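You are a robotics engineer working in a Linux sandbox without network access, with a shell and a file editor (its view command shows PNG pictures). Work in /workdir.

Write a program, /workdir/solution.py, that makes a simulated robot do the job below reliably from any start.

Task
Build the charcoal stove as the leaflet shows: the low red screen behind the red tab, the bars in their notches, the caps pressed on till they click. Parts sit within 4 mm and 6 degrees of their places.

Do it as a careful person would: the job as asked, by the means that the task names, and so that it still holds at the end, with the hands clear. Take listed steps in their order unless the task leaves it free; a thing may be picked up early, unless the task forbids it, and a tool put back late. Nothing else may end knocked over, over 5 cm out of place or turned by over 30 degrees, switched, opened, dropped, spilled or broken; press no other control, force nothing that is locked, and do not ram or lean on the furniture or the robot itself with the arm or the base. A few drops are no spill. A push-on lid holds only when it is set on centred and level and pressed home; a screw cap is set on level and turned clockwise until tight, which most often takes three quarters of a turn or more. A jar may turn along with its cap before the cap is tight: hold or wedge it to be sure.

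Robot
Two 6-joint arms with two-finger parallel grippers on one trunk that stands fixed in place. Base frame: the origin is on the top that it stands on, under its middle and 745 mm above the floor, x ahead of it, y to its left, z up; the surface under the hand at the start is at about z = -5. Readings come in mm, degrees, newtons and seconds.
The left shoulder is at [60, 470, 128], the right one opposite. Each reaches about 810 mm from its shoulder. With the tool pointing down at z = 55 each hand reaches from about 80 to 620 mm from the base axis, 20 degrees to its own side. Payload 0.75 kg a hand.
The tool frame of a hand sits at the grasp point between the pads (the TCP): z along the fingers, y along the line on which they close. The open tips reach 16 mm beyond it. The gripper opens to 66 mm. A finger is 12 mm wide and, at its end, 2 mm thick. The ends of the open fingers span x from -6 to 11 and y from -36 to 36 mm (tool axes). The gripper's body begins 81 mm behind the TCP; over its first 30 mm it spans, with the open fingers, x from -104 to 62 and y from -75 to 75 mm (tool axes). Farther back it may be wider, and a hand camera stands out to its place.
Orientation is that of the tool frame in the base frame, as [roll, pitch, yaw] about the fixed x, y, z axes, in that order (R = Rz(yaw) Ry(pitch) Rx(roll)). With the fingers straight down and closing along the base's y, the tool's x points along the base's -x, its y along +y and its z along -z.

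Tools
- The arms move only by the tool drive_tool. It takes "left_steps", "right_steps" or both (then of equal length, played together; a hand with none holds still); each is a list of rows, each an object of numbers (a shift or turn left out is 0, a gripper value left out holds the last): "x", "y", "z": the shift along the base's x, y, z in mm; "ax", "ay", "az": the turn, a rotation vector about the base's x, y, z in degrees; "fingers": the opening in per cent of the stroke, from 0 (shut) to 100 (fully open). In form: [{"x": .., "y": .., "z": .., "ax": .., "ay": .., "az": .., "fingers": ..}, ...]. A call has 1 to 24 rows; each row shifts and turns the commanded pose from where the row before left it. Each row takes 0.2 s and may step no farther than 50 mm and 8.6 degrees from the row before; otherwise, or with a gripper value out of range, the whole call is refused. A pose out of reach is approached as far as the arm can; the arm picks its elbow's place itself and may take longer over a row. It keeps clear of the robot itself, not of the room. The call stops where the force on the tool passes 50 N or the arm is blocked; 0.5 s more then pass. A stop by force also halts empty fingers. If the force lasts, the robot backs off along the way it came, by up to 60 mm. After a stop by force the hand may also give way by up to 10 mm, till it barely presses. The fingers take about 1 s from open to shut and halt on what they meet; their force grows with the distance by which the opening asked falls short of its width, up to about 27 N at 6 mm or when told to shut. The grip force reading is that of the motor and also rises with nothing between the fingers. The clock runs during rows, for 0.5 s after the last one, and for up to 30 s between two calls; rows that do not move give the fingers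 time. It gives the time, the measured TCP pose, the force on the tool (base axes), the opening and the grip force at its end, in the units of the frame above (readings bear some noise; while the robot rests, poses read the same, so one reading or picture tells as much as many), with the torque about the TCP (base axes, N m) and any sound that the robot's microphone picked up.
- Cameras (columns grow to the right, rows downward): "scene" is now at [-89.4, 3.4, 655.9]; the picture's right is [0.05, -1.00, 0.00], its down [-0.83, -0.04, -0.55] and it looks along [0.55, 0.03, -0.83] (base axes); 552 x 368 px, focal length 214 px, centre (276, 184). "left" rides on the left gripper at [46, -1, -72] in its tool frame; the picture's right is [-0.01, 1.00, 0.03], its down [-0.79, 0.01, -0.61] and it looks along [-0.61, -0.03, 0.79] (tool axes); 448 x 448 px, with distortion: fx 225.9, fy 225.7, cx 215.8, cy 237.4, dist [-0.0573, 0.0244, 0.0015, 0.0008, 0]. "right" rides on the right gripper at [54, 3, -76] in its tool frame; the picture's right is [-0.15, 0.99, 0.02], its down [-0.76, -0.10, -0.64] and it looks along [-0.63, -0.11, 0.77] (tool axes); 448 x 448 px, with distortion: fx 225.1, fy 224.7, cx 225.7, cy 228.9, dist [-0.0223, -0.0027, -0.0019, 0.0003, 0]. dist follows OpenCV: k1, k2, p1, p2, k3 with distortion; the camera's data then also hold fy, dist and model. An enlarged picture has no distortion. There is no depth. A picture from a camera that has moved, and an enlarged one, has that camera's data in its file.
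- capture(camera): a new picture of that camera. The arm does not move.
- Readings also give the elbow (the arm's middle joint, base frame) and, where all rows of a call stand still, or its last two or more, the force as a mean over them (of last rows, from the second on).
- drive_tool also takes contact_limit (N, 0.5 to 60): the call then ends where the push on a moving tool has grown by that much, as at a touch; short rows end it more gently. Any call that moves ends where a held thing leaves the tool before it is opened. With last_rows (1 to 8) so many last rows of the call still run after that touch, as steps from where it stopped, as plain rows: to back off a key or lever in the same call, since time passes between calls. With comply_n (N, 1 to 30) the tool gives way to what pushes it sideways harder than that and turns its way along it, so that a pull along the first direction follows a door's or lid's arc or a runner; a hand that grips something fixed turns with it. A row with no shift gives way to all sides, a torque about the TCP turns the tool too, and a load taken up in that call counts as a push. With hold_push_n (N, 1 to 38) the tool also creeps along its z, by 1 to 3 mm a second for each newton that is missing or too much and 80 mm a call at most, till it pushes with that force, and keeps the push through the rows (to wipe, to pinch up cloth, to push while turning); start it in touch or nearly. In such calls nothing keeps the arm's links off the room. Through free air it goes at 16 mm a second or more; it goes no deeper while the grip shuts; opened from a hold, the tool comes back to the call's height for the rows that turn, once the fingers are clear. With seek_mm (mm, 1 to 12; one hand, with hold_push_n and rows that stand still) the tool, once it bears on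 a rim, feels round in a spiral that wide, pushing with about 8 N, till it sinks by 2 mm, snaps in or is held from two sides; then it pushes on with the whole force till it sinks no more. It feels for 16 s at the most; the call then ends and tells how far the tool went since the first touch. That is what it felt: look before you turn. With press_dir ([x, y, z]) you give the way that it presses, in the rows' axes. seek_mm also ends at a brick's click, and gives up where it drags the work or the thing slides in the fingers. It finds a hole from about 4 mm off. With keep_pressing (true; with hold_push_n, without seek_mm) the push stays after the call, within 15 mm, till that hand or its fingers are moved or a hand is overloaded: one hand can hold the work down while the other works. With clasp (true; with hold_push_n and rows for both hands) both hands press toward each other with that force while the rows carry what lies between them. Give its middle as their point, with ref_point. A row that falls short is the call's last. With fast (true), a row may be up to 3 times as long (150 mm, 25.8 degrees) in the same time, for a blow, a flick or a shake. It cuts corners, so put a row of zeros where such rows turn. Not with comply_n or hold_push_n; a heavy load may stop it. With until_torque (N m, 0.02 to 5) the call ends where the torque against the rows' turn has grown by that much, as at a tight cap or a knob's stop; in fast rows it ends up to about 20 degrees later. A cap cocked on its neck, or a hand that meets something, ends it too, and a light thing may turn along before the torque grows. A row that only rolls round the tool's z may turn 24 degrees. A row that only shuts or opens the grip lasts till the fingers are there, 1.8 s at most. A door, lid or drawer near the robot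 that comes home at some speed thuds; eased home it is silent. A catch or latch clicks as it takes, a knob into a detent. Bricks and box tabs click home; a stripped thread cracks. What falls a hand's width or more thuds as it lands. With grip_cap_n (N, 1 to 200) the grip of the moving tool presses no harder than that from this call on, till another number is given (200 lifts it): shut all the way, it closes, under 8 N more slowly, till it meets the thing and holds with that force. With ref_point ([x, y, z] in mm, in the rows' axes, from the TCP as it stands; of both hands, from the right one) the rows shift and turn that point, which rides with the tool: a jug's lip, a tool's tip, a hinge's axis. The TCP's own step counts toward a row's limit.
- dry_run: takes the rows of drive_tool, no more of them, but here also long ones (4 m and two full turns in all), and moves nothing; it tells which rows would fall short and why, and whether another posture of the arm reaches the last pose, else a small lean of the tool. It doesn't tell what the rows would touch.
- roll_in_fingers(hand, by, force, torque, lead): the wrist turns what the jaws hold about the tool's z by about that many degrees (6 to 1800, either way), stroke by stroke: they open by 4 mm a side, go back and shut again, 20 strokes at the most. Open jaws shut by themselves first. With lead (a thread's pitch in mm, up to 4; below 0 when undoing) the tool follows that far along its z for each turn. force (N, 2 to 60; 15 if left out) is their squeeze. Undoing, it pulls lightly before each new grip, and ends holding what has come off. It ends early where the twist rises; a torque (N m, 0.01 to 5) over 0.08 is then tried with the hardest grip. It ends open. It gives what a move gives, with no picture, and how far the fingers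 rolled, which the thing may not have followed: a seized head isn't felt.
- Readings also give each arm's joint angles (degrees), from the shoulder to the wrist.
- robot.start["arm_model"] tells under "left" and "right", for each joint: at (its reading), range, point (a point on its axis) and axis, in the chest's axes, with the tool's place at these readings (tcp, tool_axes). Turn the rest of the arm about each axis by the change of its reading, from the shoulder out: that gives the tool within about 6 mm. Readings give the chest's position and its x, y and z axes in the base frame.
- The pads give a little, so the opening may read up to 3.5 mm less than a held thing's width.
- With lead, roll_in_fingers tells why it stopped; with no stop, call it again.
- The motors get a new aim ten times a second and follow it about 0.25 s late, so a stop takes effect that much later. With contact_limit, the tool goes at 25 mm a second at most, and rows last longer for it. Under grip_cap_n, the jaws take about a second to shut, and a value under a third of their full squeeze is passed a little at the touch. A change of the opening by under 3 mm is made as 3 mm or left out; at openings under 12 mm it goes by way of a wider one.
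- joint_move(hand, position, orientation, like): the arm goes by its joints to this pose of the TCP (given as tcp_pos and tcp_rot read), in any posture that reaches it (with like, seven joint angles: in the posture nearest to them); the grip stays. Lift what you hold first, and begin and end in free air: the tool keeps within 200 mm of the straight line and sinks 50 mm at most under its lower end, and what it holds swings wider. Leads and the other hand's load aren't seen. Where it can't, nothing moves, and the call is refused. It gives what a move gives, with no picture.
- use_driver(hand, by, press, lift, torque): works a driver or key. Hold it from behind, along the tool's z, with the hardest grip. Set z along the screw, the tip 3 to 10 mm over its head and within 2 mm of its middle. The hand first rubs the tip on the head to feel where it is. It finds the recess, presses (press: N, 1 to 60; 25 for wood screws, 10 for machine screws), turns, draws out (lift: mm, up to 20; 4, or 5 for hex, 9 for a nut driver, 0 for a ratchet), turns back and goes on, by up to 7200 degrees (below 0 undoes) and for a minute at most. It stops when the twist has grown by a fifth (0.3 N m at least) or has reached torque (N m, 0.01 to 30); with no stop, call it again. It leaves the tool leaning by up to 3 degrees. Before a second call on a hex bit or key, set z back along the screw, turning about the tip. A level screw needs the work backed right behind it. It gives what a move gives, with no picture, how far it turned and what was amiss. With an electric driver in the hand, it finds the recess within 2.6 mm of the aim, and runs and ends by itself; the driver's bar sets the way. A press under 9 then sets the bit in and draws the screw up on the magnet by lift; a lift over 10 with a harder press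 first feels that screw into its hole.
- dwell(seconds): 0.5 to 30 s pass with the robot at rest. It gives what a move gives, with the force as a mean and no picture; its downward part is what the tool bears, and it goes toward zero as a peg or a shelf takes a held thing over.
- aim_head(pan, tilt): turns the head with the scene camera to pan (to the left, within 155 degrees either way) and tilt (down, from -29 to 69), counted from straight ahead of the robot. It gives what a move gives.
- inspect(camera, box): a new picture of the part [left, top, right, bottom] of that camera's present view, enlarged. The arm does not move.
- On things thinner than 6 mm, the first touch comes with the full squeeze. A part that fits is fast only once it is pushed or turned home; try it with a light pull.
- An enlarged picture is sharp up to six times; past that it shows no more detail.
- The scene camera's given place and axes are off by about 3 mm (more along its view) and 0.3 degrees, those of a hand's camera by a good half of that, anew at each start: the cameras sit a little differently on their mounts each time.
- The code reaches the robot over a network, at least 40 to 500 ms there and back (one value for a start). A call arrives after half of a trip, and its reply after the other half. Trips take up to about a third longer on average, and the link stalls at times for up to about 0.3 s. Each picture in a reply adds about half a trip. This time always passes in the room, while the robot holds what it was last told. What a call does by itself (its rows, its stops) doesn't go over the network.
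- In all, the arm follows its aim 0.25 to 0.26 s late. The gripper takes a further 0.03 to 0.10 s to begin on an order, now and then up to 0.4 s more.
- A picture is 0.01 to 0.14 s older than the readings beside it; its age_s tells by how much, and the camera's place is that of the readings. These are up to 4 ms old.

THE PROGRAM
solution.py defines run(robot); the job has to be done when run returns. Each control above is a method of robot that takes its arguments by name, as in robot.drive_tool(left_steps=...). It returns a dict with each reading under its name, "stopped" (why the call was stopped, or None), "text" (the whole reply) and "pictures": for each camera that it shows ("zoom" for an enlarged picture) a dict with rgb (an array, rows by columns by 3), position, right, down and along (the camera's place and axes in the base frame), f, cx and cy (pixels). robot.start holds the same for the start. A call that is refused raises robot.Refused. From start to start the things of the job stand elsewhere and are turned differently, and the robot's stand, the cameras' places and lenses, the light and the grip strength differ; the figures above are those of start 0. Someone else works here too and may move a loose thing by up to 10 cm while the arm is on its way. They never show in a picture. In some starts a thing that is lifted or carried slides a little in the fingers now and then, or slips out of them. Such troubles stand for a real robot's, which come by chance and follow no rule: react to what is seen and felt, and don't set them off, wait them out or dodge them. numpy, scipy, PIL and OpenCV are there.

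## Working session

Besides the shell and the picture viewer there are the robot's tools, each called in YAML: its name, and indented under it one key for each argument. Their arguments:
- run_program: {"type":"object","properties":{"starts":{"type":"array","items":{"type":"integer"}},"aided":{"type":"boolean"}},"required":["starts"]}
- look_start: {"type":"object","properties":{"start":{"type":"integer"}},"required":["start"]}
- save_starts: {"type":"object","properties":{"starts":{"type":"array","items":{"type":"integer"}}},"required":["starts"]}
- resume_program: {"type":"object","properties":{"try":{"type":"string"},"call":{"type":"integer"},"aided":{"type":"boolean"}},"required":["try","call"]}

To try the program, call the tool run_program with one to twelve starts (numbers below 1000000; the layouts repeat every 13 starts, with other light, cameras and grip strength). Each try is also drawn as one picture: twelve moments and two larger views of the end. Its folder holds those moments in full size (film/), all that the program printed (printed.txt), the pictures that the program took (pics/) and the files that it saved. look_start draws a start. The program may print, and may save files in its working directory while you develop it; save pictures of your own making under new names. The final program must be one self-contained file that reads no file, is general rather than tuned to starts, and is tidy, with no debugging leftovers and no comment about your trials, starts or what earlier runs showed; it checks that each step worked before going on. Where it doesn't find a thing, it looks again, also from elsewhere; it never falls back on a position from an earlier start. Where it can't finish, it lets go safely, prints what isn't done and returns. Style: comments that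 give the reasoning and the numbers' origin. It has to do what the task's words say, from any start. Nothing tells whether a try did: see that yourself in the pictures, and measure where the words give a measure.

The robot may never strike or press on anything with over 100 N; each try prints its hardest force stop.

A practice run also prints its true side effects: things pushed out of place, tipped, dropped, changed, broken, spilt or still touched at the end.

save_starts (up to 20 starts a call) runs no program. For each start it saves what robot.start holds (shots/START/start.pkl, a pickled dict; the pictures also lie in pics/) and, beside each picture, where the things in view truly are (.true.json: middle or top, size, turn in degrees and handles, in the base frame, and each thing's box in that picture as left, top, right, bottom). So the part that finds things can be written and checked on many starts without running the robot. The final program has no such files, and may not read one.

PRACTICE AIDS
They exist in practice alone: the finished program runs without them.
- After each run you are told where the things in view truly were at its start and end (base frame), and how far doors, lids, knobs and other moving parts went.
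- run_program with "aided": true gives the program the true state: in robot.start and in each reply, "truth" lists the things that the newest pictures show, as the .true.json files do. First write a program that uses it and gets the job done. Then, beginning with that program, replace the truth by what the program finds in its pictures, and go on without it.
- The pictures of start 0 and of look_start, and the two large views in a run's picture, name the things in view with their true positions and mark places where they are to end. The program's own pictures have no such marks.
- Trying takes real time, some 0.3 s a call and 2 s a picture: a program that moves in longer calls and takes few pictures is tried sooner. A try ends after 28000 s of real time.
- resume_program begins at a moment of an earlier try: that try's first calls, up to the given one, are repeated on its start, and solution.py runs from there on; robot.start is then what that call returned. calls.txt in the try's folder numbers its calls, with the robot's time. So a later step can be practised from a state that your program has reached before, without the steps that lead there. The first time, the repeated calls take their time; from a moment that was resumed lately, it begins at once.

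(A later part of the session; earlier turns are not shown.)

run_program:
  starts: [1,2,3,4,5,6,7,8,9,10,11,12]
  aided: true

```text
start 1: the program ran to its end; ended at 13 s after 14 calls; force stops 0; side effects: none; picture: runs/007_start1/film.png
truly, at the start (base frame, mm): coal grate middle [151.0, 332.0, 13.0], turned 96.0 degrees; coal grate middle [280.0, 465.0, 13.0], turned -96.0 degrees; low screen middle [433.0, 465.0, 31.0], turned 73.0 degrees; notched screen middle [547.0, 431.0, 54.0], turned -107.0 degrees; notched screen middle [508.0, 442.0, 54.0], turned -107.0 degrees; tall screen middle [469.0, 454.0, 54.0], turned -107.0 degrees; grooved post middle [377.0, -118.0, 69.0], turned 86.0 degrees; grooved post middle [373.0, -181.0, 69.0], turned 85.0 degrees; grooved post middle [369.0, -244.0, 69.0], turned 86.0 degrees; grooved post middle [365.0, -307.0, 69.0], turned 86.0 degrees; pot bar middle [130.0, -197.0, 18.0], turned 86.0 degrees; pot bar middle [176.0, -200.0, 18.0], turned 96.0 degrees; pot bar middle [235.0, -197.0, 18.0], turned 90.0 degrees; post cap middle [268.0, -139.0, 12.0], turned 48.0 degrees; post cap middle [299.0, -194.0, 12.0], turned 38.0 degrees; post cap middle [277.0, -243.0, 12.0], turned 47.0 degrees
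truly, at the end (base frame, mm): coal grate middle [151.0, 332.0, 13.0], turned 96.0 degrees; coal grate middle [280.0, 465.0, 13.0], turned -96.0 degrees; low screen middle [433.0, 465.0, 31.0], turned 73.0 degrees; notched screen middle [547.0, 431.0, 54.0], turned -107.0 degrees; notched screen middle [508.0, 442.0, 54.0], turned -107.0 degrees; tall screen middle [469.0, 454.0, 54.0], turned -107.0 degrees; grooved post middle [377.0, -118.0, 69.0], turned 86.0 degrees; grooved post middle [373.0, -181.0, 69.0], turned 85.0 degrees; grooved post middle [369.0, -244.0, 69.0], turned 86.0 degrees; grooved post middle [365.0, -307.0, 69.0], turned 86.0 degrees; pot bar middle [130.0, -197.0, 18.0], turned 86.0 degrees; pot bar middle [176.0, -200.0, 18.0], turned 96.0 degrees; pot bar middle [235.0, -197.0, 18.0], turned 90.0 degrees; post cap middle [268.0, -139.0, 12.0], turned 48.0 degrees; post cap middle [299.0, -194.0, 12.0], turned 38.0 degrees; post cap middle [277.0, -243.0, 12.0], turned 47.0 degrees
[-1.2  1.2 -1.1  0.9  0.4 -0.1]
[-4.1 -2.5 -2.9 -0.9  0.4 -0.2]

start 2: the program crashed; ended at 4 s after 2 calls; force stops 0; side effects: none; picture: runs/007_start2/film.png
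truly, at the start (base frame, mm): coal grate middle [275.0, 460.0, 15.0], turned 91.0 degrees; coal grate middle [221.0, 632.0, 15.0], turned -77.0 degrees; low screen middle [427.0, 553.0, 34.0], turned 112.0 degrees; notched screen middle [464.0, 567.0, 58.0], turned -68.0 degrees; notched screen middle [503.0, 583.0, 58.0], turned -68.0 degrees; tall screen middle [542.0, 599.0, 58.0], turned -68.0 degrees; grooved post middle [505.0, 47.0, 73.0], turned 178.0 degrees; grooved post middle [505.0, -19.0, 73.0], turned -84.0 degrees; grooved post middle [505.0, -84.0, 73.0], turned 90.0 degrees; grooved post middle [506.0, -150.0, 73.0], turned 90.0 degrees; pot bar middle [253.0, -36.0, 20.0], turned 90.0 degrees; pot bar middle [296.0, -42.0, 20.0], turned 99.0 degrees; pot bar middle [364.0, -27.0, 20.0], turned 96.0 degrees; post cap middle [435.0, 34.0, 14.0], turned -47.0 degrees; post cap middle [440.0, -31.0, 14.0], turned 167.0 degrees; post cap middle [409.0, -87.0, 14.0], turned 130.0 degrees
truly, at the end (base frame, mm): coal grate middle [275.0, 460.0, 15.0], turned 91.0 degrees; coal grate middle [221.0, 632.0, 15.0], turned -77.0 degrees; low screen middle [427.0, 553.0, 34.0], turned 112.0 degrees; notched screen middle [464.0, 567.0, 58.0], turned -68.0 degrees; notched screen middle [503.0, 583.0, 58.0], turned -68.0 degrees; tall screen middle [542.0, 599.0, 58.0], turned -68.0 degrees; grooved post middle [505.0, 47.0, 73.0], turned 178.0 degrees; grooved post middle [505.0, -19.0, 73.0], turned -84.0 degrees; grooved post middle [505.0, -84.0, 73.0], turned 90.0 degrees; grooved post middle [506.0, -150.0, 73.0], turned 90.0 degrees; pot bar middle [253.0, -36.0, 20.0], turned 90.0 degrees; pot bar middle [296.0, -42.0, 20.0], turned 99.0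 degrees; pot bar middle [364.0, -27.0, 20.0], turned 96.0 degrees; post cap middle [435.0, 34.0, 14.0], turned -47.0 degrees; post cap middle [440.0, -31.0, 14.0], turned 167.0 degrees; post cap middle [409.0, -87.0, 14.0], turned 130.0 degrees
[-4.2  1.1 -2.7  0.6  0.2 -0.2]
Traceback (most recent call last):
  File "solution.py", line 772, in run
    a.straight(shifted(a.pose,Z*(290-a.pose[2,3])),25)
    ~~~~~~~~~~^^^^^^^^^^^^^^^^^^^^^^^^^^^^^^^^^^^^^^^^
  File "solution.py", line 508, in straight
    raise Trouble(f"the {self.side} hand cannot reach that far")
<run_path>.Trouble: the right hand cannot reach that far

start 3: the program ran to its end; ended at 11 s after 11 calls; force stops 0; side effects: none; picture: runs/007_start3/film.png
truly, at the start (base frame, mm): coal grate middle [278.0, 310.0, 14.0], turned 100.0 degrees; coal grate middle [253.0, 511.0, 14.0], turned -13.0 degrees; low screen middle [447.0, 458.0, 32.0], turned 90.0 degrees; notched screen middle [567.0, 457.0, 55.0], turned -90.0 degrees; notched screen middle [485.0, 458.0, 55.0], turned -90.0 degrees; tall screen middle [526.0, 457.0, 55.0], turned -90.0 degrees; grooved post middle [482.0, -81.0, 70.0], turned -173.0 degrees; grooved post middle [488.0, -144.0, 70.0], turned -85.0 degrees; grooved post middle [494.0, -207.0, 70.0], turned 0.0 degrees; grooved post middle [500.0, -270.0, 70.0], turned 96.0 degrees; pot bar middle [248.0, -173.0, 19.0], turned 102.0 degrees; pot bar middle [299.0, -205.0, 19.0], turned 103.0 degrees; pot bar middle [346.0, -180.0, 19.0], turned 92.0 degrees; post cap middle [413.0, -76.0, 13.0], turned -43.0 degrees; post cap middle [414.0, -143.0, 13.0], turned -141.0 degrees; post cap middle [417.0, -230.0, 13.0], turned -54.0 degrees
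truly, at the end (base frame, mm): coal grate middle [278.0, 310.0, 14.0], turned 100.0 degrees; coal grate middle [253.0, 511.0, 14.0], turned -13.0 degrees; low screen middle [447.0, 458.0, 32.0], turned 90.0 degrees; notched screen middle [567.0, 457.0, 55.0], turned -90.0 degrees; notched screen middle [485.0, 458.0, 55.0], turned -90.0 degrees; tall screen middle [526.0, 457.0, 55.0], turned -90.0 degrees; grooved post middle [482.0, -81.0, 70.0], turned -173.0 degrees; grooved post middle [488.0, -144.0, 70.0], turned -85.0 degrees; grooved post middle [494.0, -207.0, 70.0], turned 0.0 degrees; grooved post middle [500.0, -270.0, 70.0], turned 96.0 degrees; pot bar middle [248.0, -173.0, 19.0], turned 102.0 degrees; pot bar middle [299.0, -205.0, 19.0], turned 103.0 degrees; pot bar middle [346.0, -180.0, 19.0], turned 92.0 degrees; post cap middle [413.0, -76.0, 13.0], turned -43.0 degrees; post cap middle [414.0, -143.0, 13.0], turned -141.0 degrees; post cap middle [417.0, -230.0, 13.0], turned -54.0 degrees
[-2.8 -2.  -0.9  1.   0.3  0.2]
[-0.6 -6.1 -0.5 -1.1  0.8  0.2]

start 4: the program crashed; ended at 5 s after 2 calls; force stops 0; side effects: none; picture: runs/007_start4/film.png
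truly, at the start (base frame, mm): coal grate middle [360.0, 498.0, 20.0], turned -177.0 degrees; coal grate middle [231.0, 622.0, 20.0], turned 100.0 degrees; low screen middle [474.0, 578.0, 39.0], turned 71.0 degrees; notched screen middle [511.0, 565.0, 63.0], turned -109.0 degrees; notched screen middle [592.0, 538.0, 63.0], turned -109.0 degrees; tall screen middle [552.0, 552.0, 63.0], turned -109.0 degrees; grooved post middle [461.0, 28.0, 78.0], turned 86.0 degrees; grooved post middle [457.0, -38.0, 78.0], turned -179.0 degrees; grooved post middle [453.0, -104.0, 78.0], turned 86.0 degrees; grooved post middle [449.0, -170.0, 78.0], turned 86.0 degrees; pot bar middle [201.0, -55.0, 25.0], turned 86.0 degrees; pot bar middle [251.0, -44.0, 25.0], turned -91.0 degrees; pot bar middle [289.0, -75.0, 25.0], turned 89.0 degrees; post cap middle [387.0, 9.0, 19.0], turned 31.0 degrees; post cap middle [352.0, -43.0, 19.0], turned -141.0 degrees; post cap middle [361.0, -118.0, 19.0], turned 79.0 degrees
truly, at the end (base frame, mm): coal grate middle [360.0, 498.0, 20.0], turned -177.0 degrees; coal grate middle [231.0, 622.0, 20.0], turned 100.0 degrees; low screen middle [474.0, 578.0, 39.0], turned 71.0 degrees; notched screen middle [511.0, 565.0, 63.0], turned -109.0 degrees; notched screen middle [592.0, 538.0, 63.0], turned -109.0 degrees; tall screen middle [552.0, 552.0, 63.0], turned -109.0 degrees; grooved post middle [461.0, 28.0, 78.0], turned 86.0 degrees; grooved post middle [457.0, -38.0, 78.0], turned -179.0 degrees; grooved post middle [453.0, -104.0, 78.0], turned 86.0 degrees; grooved post middle [449.0, -170.0, 78.0], turned 86.0 degrees; pot bar middle [201.0, -55.0, 25.0], turned 86.0 degrees; pot bar middle [251.0, -44.0, 25.0], turned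 -91.0 degrees; pot bar middle [289.0, -75.0, 25.0], turned 89.0 degrees; post cap middle [387.0, 9.0, 19.0], turned 31.0 degrees; post cap middle [352.0, -43.0, 19.0], turned -141.0 degrees; post cap middle [361.0, -118.0, 19.0], turned 79.0 degrees
[ 0.3  1.3  0.3  0.6  0.4 -0. ]
Traceback (most recent call last):
  File "solution.py", line 772, in run
    a.straight(shifted(a.pose,Z*(290-a.pose[2,3])),25)
    ~~~~~~~~~~^^^^^^^^^^^^^^^^^^^^^^^^^^^^^^^^^^^^^^^^
  File "solution.py", line 508, in straight
    raise Trouble(f"the {self.side} hand cannot reach that far")
<run_path>.Trouble: the right hand cannot reach that far

start 5: the program ran to its end; ended at 12 s after 14 calls; force stops 0; side effects: none; picture: runs/007_start5/film.png
truly, at the start (base frame, mm): coal grate middle [67.0, 190.0, 18.0], turned -96.0 degrees; coal grate middle [179.0, 331.0, 18.0], turned 90.0 degrees; low screen middle [457.0, 431.0, 36.0], turned 89.0 degrees; notched screen middle [494.0, 430.0, 58.0], turned -91.0 degrees; notched screen middle [534.0, 429.0, 58.0], turned -91.0 degrees; tall screen middle [574.0, 428.0, 58.0], turned -91.0 degrees; grooved post middle [511.0, -82.0, 73.0], turned 102.0 degrees; grooved post middle [524.0, -142.0, 73.0], turned 102.0 degrees; grooved post middle [536.0, -203.0, 73.0], turned 102.0 degrees; grooved post middle [549.0, -264.0, 73.0], turned 102.0 degrees; pot bar middle [300.0, -196.0, 23.0], turned 106.0 degrees; pot bar middle [340.0, -196.0, 23.0], turned 101.0 degrees; pot bar middle [390.0, -208.0, 23.0], turned 97.0 degrees; post cap middle [434.0, -103.0, 17.0], turned 70.0 degrees; post cap middle [425.0, -140.0, 17.0], turned 102.0 degrees; post cap middle [442.0, -229.0, 17.0], turned 63.0 degrees
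truly, at the end (base frame, mm): coal grate middle [67.0, 190.0, 18.0], turned -96.0 degrees; coal grate middle [179.0, 331.0, 18.0], turned 90.0 degrees; low screen middle [457.0, 431.0, 36.0], turned 89.0 degrees; notched screen middle [494.0, 430.0, 58.0], turned -91.0 degrees; notched screen middle [534.0, 429.0, 58.0], turned -91.0 degrees; tall screen middle [574.0, 428.0, 58.0], turned -91.0 degrees; grooved post middle [511.0, -82.0, 73.0], turned 102.0 degrees; grooved post middle [524.0, -142.0, 73.0], turned 102.0 degrees; grooved post middle [536.0, -203.0, 73.0], turned 102.0 degrees; grooved post middle [549.0, -264.0, 73.0], turned 102.0 degrees; pot bar middle [300.0, -196.0, 23.0], turned 106.0 degrees; pot bar middle [340.0, -196.0, 23.0], turned 101.0 degrees; pot bar middle [390.0, -208.0, 23.0], turned 97.0 degrees; post cap middle [434.0, -103.0, 17.0], turned 70.0 degrees; post cap middle [425.0, -140.0, 17.0], turned 102.0 degrees; post cap middle [442.0, -229.0, 17.0], turned 63.0 degrees
[-0.7 -1.3 -4.6  1.1  0.3 -0. ]
[-1.2 -2.5 -2.8 -1.2  0.5 -0.1]

start 6: the program ran to its end; ended at 18 s after 14 calls; force stops 0; side effects: none; picture: runs/007_start6/film.png
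truly, at the start (base frame, mm): coal grate middle [320.0, 417.0, 12.0], turned -101.0 degrees; coal grate middle [333.0, 572.0, 12.0], turned 100.0 degrees; low screen middle [511.0, 494.0, 30.0], turned 79.0 degrees; notched screen middle [549.0, 487.0, 53.0], turned -101.0 degrees; notched screen middle [629.0, 471.0, 53.0], turned -101.0 degrees; tall screen middle [589.0, 479.0, 53.0], turned -101.0 degrees; grooved post middle [423.0, -47.0, 68.0], turned 82.0 degrees; grooved post middle [414.0, -110.0, 68.0], turned 82.0 degrees; grooved post middle [405.0, -173.0, 68.0], turned 82.0 degrees; grooved post middle [396.0, -236.0, 68.0], turned 82.0 degrees; pot bar middle [168.0, -106.0, 17.0], turned -98.0 degrees; pot bar middle [219.0, -93.0, 17.0], turned 79.0 degrees; pot bar middle [266.0, -104.0, 17.0], turned 84.0 degrees; post cap middle [348.0, -47.0, 10.0], turned -56.0 degrees; post cap middle [350.0, -96.0, 10.0], turned 152.0 degrees; post cap middle [333.0, -138.0, 10.0], turned 153.0 degrees
truly, at the end (base frame, mm): coal grate middle [320.0, 417.0, 12.0], turned -101.0 degrees; coal grate middle [333.0, 572.0, 12.0], turned 100.0 degrees; low screen middle [511.0, 494.0, 30.0], turned 79.0 degrees; notched screen middle [549.0, 487.0, 53.0], turned -101.0 degrees; notched screen middle [629.0, 471.0, 53.0], turned -101.0 degrees; tall screen middle [589.0, 479.0, 53.0], turned -101.0 degrees; grooved post middle [423.0, -47.0, 68.0], turned 82.0 degrees; grooved post middle [414.0, -110.0, 68.0], turned 82.0 degrees; grooved post middle [405.0, -173.0, 68.0], turned 82.0 degrees; grooved post middle [396.0, -236.0, 68.0], turned 82.0 degrees; pot bar middle [168.0, -106.0, 17.0], turned -98.0 degrees; pot bar middle [219.0, -93.0, 17.0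], turned 79.0 degrees; pot bar middle [266.0, -104.0, 17.0], turned 84.0 degrees; post cap middle [348.0, -47.0, 10.0], turned -56.0 degrees; post cap middle [350.0, -96.0, 10.0], turned 152.0 degrees; post cap middle [333.0, -138.0, 10.0], turned 153.0 degrees
[-1.9  2.3 -3.5  1.3  0.3 -0.1]
[-5.2 -4.4 -3.7 -1.3  0.6 -0.2]

start 7: the program ran to its end; ended at 12 s after 14 calls; force stops 0; side effects: none; picture: runs/007_start7/film.png
truly, at the start (base frame, mm): coal grate middle [13.0, 282.0, 10.0], turned -101.0 degrees; coal grate middle [229.0, 321.0, 10.0], turned -5.0 degrees; low screen middle [332.0, 487.0, 29.0], turned 72.0 degrees; notched screen middle [368.0, 475.0, 52.0], turned -108.0 degrees; notched screen middle [446.0, 449.0, 52.0], turned -108.0 degrees; tall screen middle [407.0, 462.0, 52.0], turned -108.0 degrees; grooved post middle [431.0, -114.0, 66.0], turned 5.0 degrees; grooved post middle [442.0, -176.0, 66.0], turned 100.0 degrees; grooved post middle [453.0, -239.0, 66.0], turned 105.0 degrees; grooved post middle [465.0, -301.0, 66.0], turned 100.0 degrees; pot bar middle [208.0, -251.0, 15.0], turned 100.0 degrees; pot bar middle [257.0, -254.0, 15.0], turned 100.0 degrees; pot bar middle [299.0, -235.0, 15.0], turned 100.0 degrees; post cap middle [363.0, -141.0, 9.0], turned 93.0 degrees; post cap middle [349.0, -196.0, 9.0], turned -152.0 degrees; post cap middle [353.0, -286.0, 9.0], turned -80.0 degrees
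truly, at the end (base frame, mm): coal grate middle [13.0, 282.0, 10.0], turned -101.0 degrees; coal grate middle [229.0, 321.0, 10.0], turned -5.0 degrees; low screen middle [332.0, 487.0, 29.0], turned 72.0 degrees; notched screen middle [368.0, 475.0, 52.0], turned -108.0 degrees; notched screen middle [446.0, 449.0, 52.0], turned -108.0 degrees; tall screen middle [407.0, 462.0, 52.0], turned -108.0 degrees; grooved post middle [431.0, -114.0, 66.0], turned 5.0 degrees; grooved post middle [442.0, -176.0, 66.0], turned 100.0 degrees; grooved post middle [453.0, -239.0, 66.0], turned 105.0 degrees; grooved post middle [465.0, -301.0, 66.0], turned 100.0 degrees; pot bar middle [208.0, -251.0, 15.0], turned 100.0 degrees; pot bar middle [257.0, -254.0, 15.0], turned 100.0 degrees; pot bar middle [299.0, -235.0, 15.0], turned 100.0 degrees; post cap middle [363.0, -141.0, 9.0], turned 93.0 degrees; post cap middle [349.0, -196.0, 9.0], turned -152.0 degrees; post cap middle [353.0, -286.0, 9.0], turned -80.0 degrees
[-3.1  1.9 -2.3  1.4  0.5 -0. ]
[-3.  -1.2 -0.7 -1.2  0.3  0. ]

start 8: the program ran to its end; ended at 11 s after 11 calls; force stops 0; side effects: none; picture: runs/007_start8/film.png
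truly, at the start (base frame, mm): coal grate middle [310.0, 285.0, 18.0], turned -86.0 degrees; coal grate middle [279.0, 465.0, 18.0], turned -21.0 degrees; low screen middle [463.0, 395.0, 37.0], turned 107.0 degrees; notched screen middle [500.0, 406.0, 60.0], turned -73.0 degrees; notched screen middle [579.0, 430.0, 60.0], turned -73.0 degrees; tall screen middle [539.0, 418.0, 60.0], turned -73.0 degrees; grooved post middle [442.0, -118.0, 75.0], turned 92.0 degrees; grooved post middle [444.0, -182.0, 75.0], turned 92.0 degrees; grooved post middle [446.0, -246.0, 75.0], turned 176.0 degrees; grooved post middle [447.0, -310.0, 75.0], turned 96.0 degrees; pot bar middle [194.0, -244.0, 23.0], turned 96.0 degrees; pot bar middle [240.0, -230.0, 23.0], turned 97.0 degrees; pot bar middle [287.0, -234.0, 23.0], turned 97.0 degrees; post cap middle [381.0, -121.0, 17.0], turned 145.0 degrees; post cap middle [357.0, -160.0, 17.0], turned 103.0 degrees; post cap middle [359.0, -223.0, 17.0], turned 19.0 degrees
truly, at the end (base frame, mm): coal grate middle [310.0, 285.0, 18.0], turned -86.0 degrees; coal grate middle [279.0, 465.0, 18.0], turned -21.0 degrees; low screen middle [463.0, 395.0, 37.0], turned 107.0 degrees; notched screen middle [500.0, 406.0, 60.0], turned -73.0 degrees; notched screen middle [579.0, 430.0, 60.0], turned -73.0 degrees; tall screen middle [539.0, 418.0, 60.0], turned -73.0 degrees; grooved post middle [442.0, -118.0, 75.0], turned 92.0 degrees; grooved post middle [444.0, -182.0, 75.0], turned 92.0 degrees; grooved post middle [446.0, -246.0, 75.0], turned 176.0 degrees; grooved post middle [447.0, -310.0, 75.0], turned 96.0 degrees; pot bar middle [194.0, -244.0, 23.0], turned 96.0 degrees; pot bar middle [240.0, -230.0, 23.0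], turned 97.0 degrees; pot bar middle [287.0, -234.0, 23.0], turned 97.0 degrees; post cap middle [381.0, -121.0, 17.0], turned 145.0 degrees; post cap middle [357.0, -160.0, 17.0], turned 103.0 degrees; post cap middle [359.0, -223.0, 17.0], turned 19.0 degrees
[-3.7  3.4 -3.5  1.4  0.3 -0.3]
[-1.  -0.7 -1.1 -1.1  0.1  0. ]

start 9: the program ran to its end; ended at 11 s after 11 calls; force stops 0; side effects: none; picture: runs/007_start9/film.png
truly, at the start (base frame, mm): coal grate middle [336.0, 225.0, 11.0], turned -99.0 degrees; coal grate middle [317.0, 418.0, 11.0], turned 5.0 degrees; low screen middle [468.0, 354.0, 29.0], turned 78.0 degrees; notched screen middle [506.0, 347.0, 52.0], turned -102.0 degrees; notched screen middle [586.0, 330.0, 52.0], turned -102.0 degrees; tall screen middle [546.0, 338.0, 52.0], turned -102.0 degrees; grooved post middle [462.0, -197.0, 67.0], turned 86.0 degrees; grooved post middle [458.0, -261.0, 67.0], turned 2.0 degrees; grooved post middle [455.0, -324.0, 67.0], turned 90.0 degrees; grooved post middle [451.0, -387.0, 67.0], turned 87.0 degrees; pot bar middle [224.0, -281.0, 16.0], turned 88.0 degrees; pot bar middle [275.0, -280.0, 16.0], turned 95.0 degrees; pot bar middle [311.0, -292.0, 16.0], turned 99.0 degrees; post cap middle [381.0, -198.0, 10.0], turned 176.0 degrees; post cap middle [394.0, -249.0, 10.0], turned -134.0 degrees; post cap middle [370.0, -313.0, 10.0], turned 174.0 degrees
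truly, at the end (base frame, mm): coal grate middle [336.0, 225.0, 11.0], turned -99.0 degrees; coal grate middle [317.0, 418.0, 11.0], turned 5.0 degrees; low screen middle [468.0, 354.0, 29.0], turned 78.0 degrees; notched screen middle [506.0, 347.0, 52.0], turned -102.0 degrees; notched screen middle [586.0, 330.0, 52.0], turned -102.0 degrees; tall screen middle [546.0, 338.0, 52.0], turned -102.0 degrees; grooved post middle [462.0, -197.0, 67.0], turned 86.0 degrees; grooved post middle [458.0, -261.0, 67.0], turned 2.0 degrees; grooved post middle [455.0, -324.0, 67.0], turned 90.0 degrees; grooved post middle [451.0, -387.0, 67.0], turned 87.0 degrees; pot bar middle [224.0, -281.0, 16.0], turned 88.0 degrees; pot bar middle [275.0, -280.0, 16.0], turned 95.0 degrees; pot bar middle [311.0, -292.0, 16.0], turned 99.0 degrees; post cap middle [381.0, -198.0, 10.0], turned 176.0 degrees; post cap middle [394.0, -249.0, 10.0], turned -134.0 degrees; post cap middle [370.0, -313.0, 10.0], turned 174.0 degrees
[-3.4  2.1 -5.9  1.2  0.5 -0.1]
[ 0.4 -1.5  0.1 -0.8  0.5 -0.2]

start 10: the program crashed; ended at 5 s after 2 calls; force stops 0; side effects: none; picture: runs/007_start10/film.png
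truly, at the start (base frame, mm): coal grate middle [252.0, 383.0, 18.0], turned -116.0 degrees; coal grate middle [268.0, 533.0, 18.0], turned 165.0 degrees; low screen middle [442.0, 507.0, 35.0], turned -101.0 degrees; notched screen middle [553.0, 495.0, 56.0], turned -101.0 degrees; notched screen middle [515.0, 502.0, 56.0], turned -101.0 degrees; tall screen middle [478.0, 509.0, 56.0], turned -101.0 degrees; grooved post middle [470.0, -46.0, 70.0], turned 93.0 degrees; grooved post middle [473.0, -105.0, 70.0], turned -87.0 degrees; grooved post middle [476.0, -164.0, 70.0], turned 93.0 degrees; grooved post middle [480.0, -223.0, 70.0], turned 93.0 degrees; pot bar middle [253.0, -156.0, 22.0], turned 93.0 degrees; pot bar middle [290.0, -145.0, 22.0], turned 93.0 degrees; pot bar middle [337.0, -156.0, 22.0], turned 100.0 degrees; post cap middle [426.0, -66.0, 17.0], turned -54.0 degrees; post cap middle [386.0, -116.0, 17.0], turned -148.0 degrees; post cap middle [395.0, -185.0, 17.0], turned 138.0 degrees
truly, at the end (base frame, mm): coal grate middle [252.0, 383.0, 18.0], turned -116.0 degrees; coal grate middle [268.0, 533.0, 18.0], turned 165.0 degrees; low screen middle [442.0, 507.0, 35.0], turned -101.0 degrees; notched screen middle [553.0, 495.0, 56.0], turned -101.0 degrees; notched screen middle [515.0, 502.0, 56.0], turned -101.0 degrees; tall screen middle [478.0, 509.0, 56.0], turned -101.0 degrees; grooved post middle [470.0, -46.0, 70.0], turned 93.0 degrees; grooved post middle [473.0, -105.0, 70.0], turned -87.0 degrees; grooved post middle [476.0, -164.0, 70.0], turned 93.0 degrees; grooved post middle [480.0, -223.0, 70.0], turned 93.0 degrees; pot bar middle [253.0, -156.0, 22.0], turned 93.0 degrees; pot bar middle [290.0, -145.0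, 22.0], turned 93.0 degrees; pot bar middle [337.0, -156.0, 22.0], turned 100.0 degrees; post cap middle [426.0, -66.0, 17.0], turned -54.0 degrees; post cap middle [386.0, -116.0, 17.0], turned -148.0 degrees; post cap middle [395.0, -185.0, 17.0], turned 138.0 degrees
[-2.1 -0.1 -2.   1.2  0.3  0.1]
Traceback (most recent call last):
  File "solution.py", line 772, in run
    a.straight(shifted(a.pose,Z*(290-a.pose[2,3])),25)
    ~~~~~~~~~~^^^^^^^^^^^^^^^^^^^^^^^^^^^^^^^^^^^^^^^^
  File "solution.py", line 508, in straight
    raise Trouble(f"the {self.side} hand cannot reach that far")
<run_path>.Trouble: the right hand cannot reach that far

start 11: the program ran to its end; ended at 19 s after 14 calls; force stops 0; side effects: none; picture: runs/007_start11/film.png
truly, at the start (base frame, mm): coal grate middle [108.0, 200.0, 13.0], turned 1.0 degrees; coal grate middle [280.0, 338.0, 13.0], turned 111.0 degrees; low screen middle [472.0, 376.0, 32.0], turned 101.0 degrees; notched screen middle [510.0, 384.0, 55.0], turned -79.0 degrees; notched screen middle [550.0, 392.0, 55.0], turned -79.0 degrees; tall screen middle [591.0, 400.0, 55.0], turned -79.0 degrees; grooved post middle [448.0, -118.0, 70.0], turned 98.0 degrees; grooved post middle [456.0, -182.0, 70.0], turned 9.0 degrees; grooved post middle [465.0, -245.0, 70.0], turned -175.0 degrees; grooved post middle [474.0, -309.0, 70.0], turned 98.0 degrees; pot bar middle [231.0, -238.0, 19.0], turned 100.0 degrees; pot bar middle [260.0, -227.0, 19.0], turned 99.0 degrees; pot bar middle [318.0, -237.0, 19.0], turned 112.0 degrees; post cap middle [378.0, -119.0, 12.0], turned -128.0 degrees; post cap middle [360.0, -211.0, 12.0], turned 26.0 degrees; post cap middle [376.0, -255.0, 12.0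], turned -51.0 degrees
truly, at the end (base frame, mm): coal grate middle [108.0, 200.0, 13.0], turned 1.0 degrees; coal grate middle [280.0, 338.0, 13.0], turned 111.0 degrees; low screen middle [472.0, 376.0, 32.0], turned 101.0 degrees; notched screen middle [510.0, 384.0, 55.0], turned -79.0 degrees; notched screen middle [550.0, 392.0, 55.0], turned -79.0 degrees; tall screen middle [591.0, 400.0, 55.0], turned -79.0 degrees; grooved post middle [448.0, -118.0, 70.0], turned 98.0 degrees; grooved post middle [456.0, -182.0, 70.0], turned 9.0 degrees; grooved post middle [465.0, -245.0, 70.0], turned -175.0 degrees; grooved post middle [474.0, -309.0, 70.0], turned 98.0 degrees; pot bar middle [231.0, -238.0, 19.0], turned 100.0 degrees; pot bar middle [260.0, -227.0, 19.0], turned 99.0 degrees; pot bar middle [318.0, -237.0, 19.0], turned 112.0 degrees; post cap middle [378.0, -119.0, 12.0], turned -128.0 degrees; post cap middle [360.0, -211.0, 12.0], turned 26.0 degrees; post cap middle [376.0, -255.0, 12.0], turned -51.0 degrees
[-1.2  2.7 -1.3  1.5  0.2  0.2]
[-1.2 -0.8 -1.2 -1.1  0.3  0.1]

start 12: the program ran to its end; ended at 13 s after 14 calls; force stops 0; side effects: none; picture: runs/007_start12/film.png
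truly, at the start (base frame, mm): coal grate middle [258.0, 300.0, 17.0], turned 73.0 degrees; coal grate middle [266.0, 456.0, 17.0], turned -152.0 degrees; low screen middle [431.0, 461.0, 34.0], turned -97.0 degrees; notched screen middle [466.0, 457.0, 55.0], turned -97.0 degrees; notched screen middle [503.0, 452.0, 55.0], turned -97.0 degrees; tall screen middle [540.0, 447.0, 55.0], turned -97.0 degrees; grooved post middle [436.0, -95.0, 69.0], turned -93.0 degrees; grooved post middle [433.0, -153.0, 69.0], turned 87.0 degrees; grooved post middle [429.0, -211.0, 69.0], turned 87.0 degrees; grooved post middle [426.0, -269.0, 69.0], turned 91.0 degrees; pot bar middle [208.0, -170.0, 22.0], turned 87.0 degrees; pot bar middle [256.0, -176.0, 22.0], turned 80.0 degrees; pot bar middle [299.0, -160.0, 22.0], turned -95.0 degrees; post cap middle [363.0, -91.0, 16.0], turned 59.0 degrees; post cap middle [377.0, -132.0, 16.0], turned -106.0 degrees; post cap middle [356.0, -193.0, 16.0], turned -47.0 degrees
truly, at the end (base frame, mm): coal grate middle [258.0, 300.0, 17.0], turned 73.0 degrees; coal grate middle [266.0, 456.0, 17.0], turned -152.0 degrees; low screen middle [431.0, 461.0, 34.0], turned -97.0 degrees; notched screen middle [466.0, 457.0, 55.0], turned -97.0 degrees; notched screen middle [503.0, 452.0, 55.0], turned -97.0 degrees; tall screen middle [540.0, 447.0, 55.0], turned -97.0 degrees; grooved post middle [436.0, -95.0, 69.0], turned -93.0 degrees; grooved post middle [433.0, -153.0, 69.0], turned 87.0 degrees; grooved post middle [429.0, -211.0, 69.0], turned 87.0 degrees; grooved post middle [426.0, -269.0, 69.0], turned 91.0 degrees; pot bar middle [208.0, -170.0, 22.0], turned 87.0 degrees; pot bar middle [256.0, -176.0, 22.0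], turned 80.0 degrees; pot bar middle [299.0, -160.0, 22.0], turned -95.0 degrees; post cap middle [363.0, -91.0, 16.0], turned 59.0 degrees; post cap middle [377.0, -132.0, 16.0], turned -106.0 degrees; post cap middle [356.0, -193.0, 16.0], turned -47.0 degrees
[-4.3  4.3 -1.6  1.3  0.3  0.1]
[-1.7  1.6 -0.8 -1.3  0.3  0.1]
```

```bash
cd /workdir && ls src exp runs && wc src/*
```

```text
exp:
cams0.pkl
cb.pkl
e1.py
e2.py
e3.py
e4.py
lib0.py
obs.pkl
offline.py
t1.py
t2.py
t3.py
t4.py
t5.py
t6.py
t7.py
t8.py
t9.py

runs:
002_start0
003_start13
004_start0
005_start0
006_start0
006_start1
007_start1
007_start10
007_start11
007_start12
007_start2
007_start3
007_start4
007_start5
007_start6
007_start7
007_start8
007_start9

src:
a_geom.py
b_shapes.py
c_belief.py
d_arm.py
e_vision.py
  111   394  2795 src/a_geom.py
  133  1042  6580 src/b_shapes.py
   79   330  2930 src/c_belief.py
  191  1339  9724 src/d_arm.py
  252  1792 14878 src/e_vision.py
  766  4897 36907 total
```

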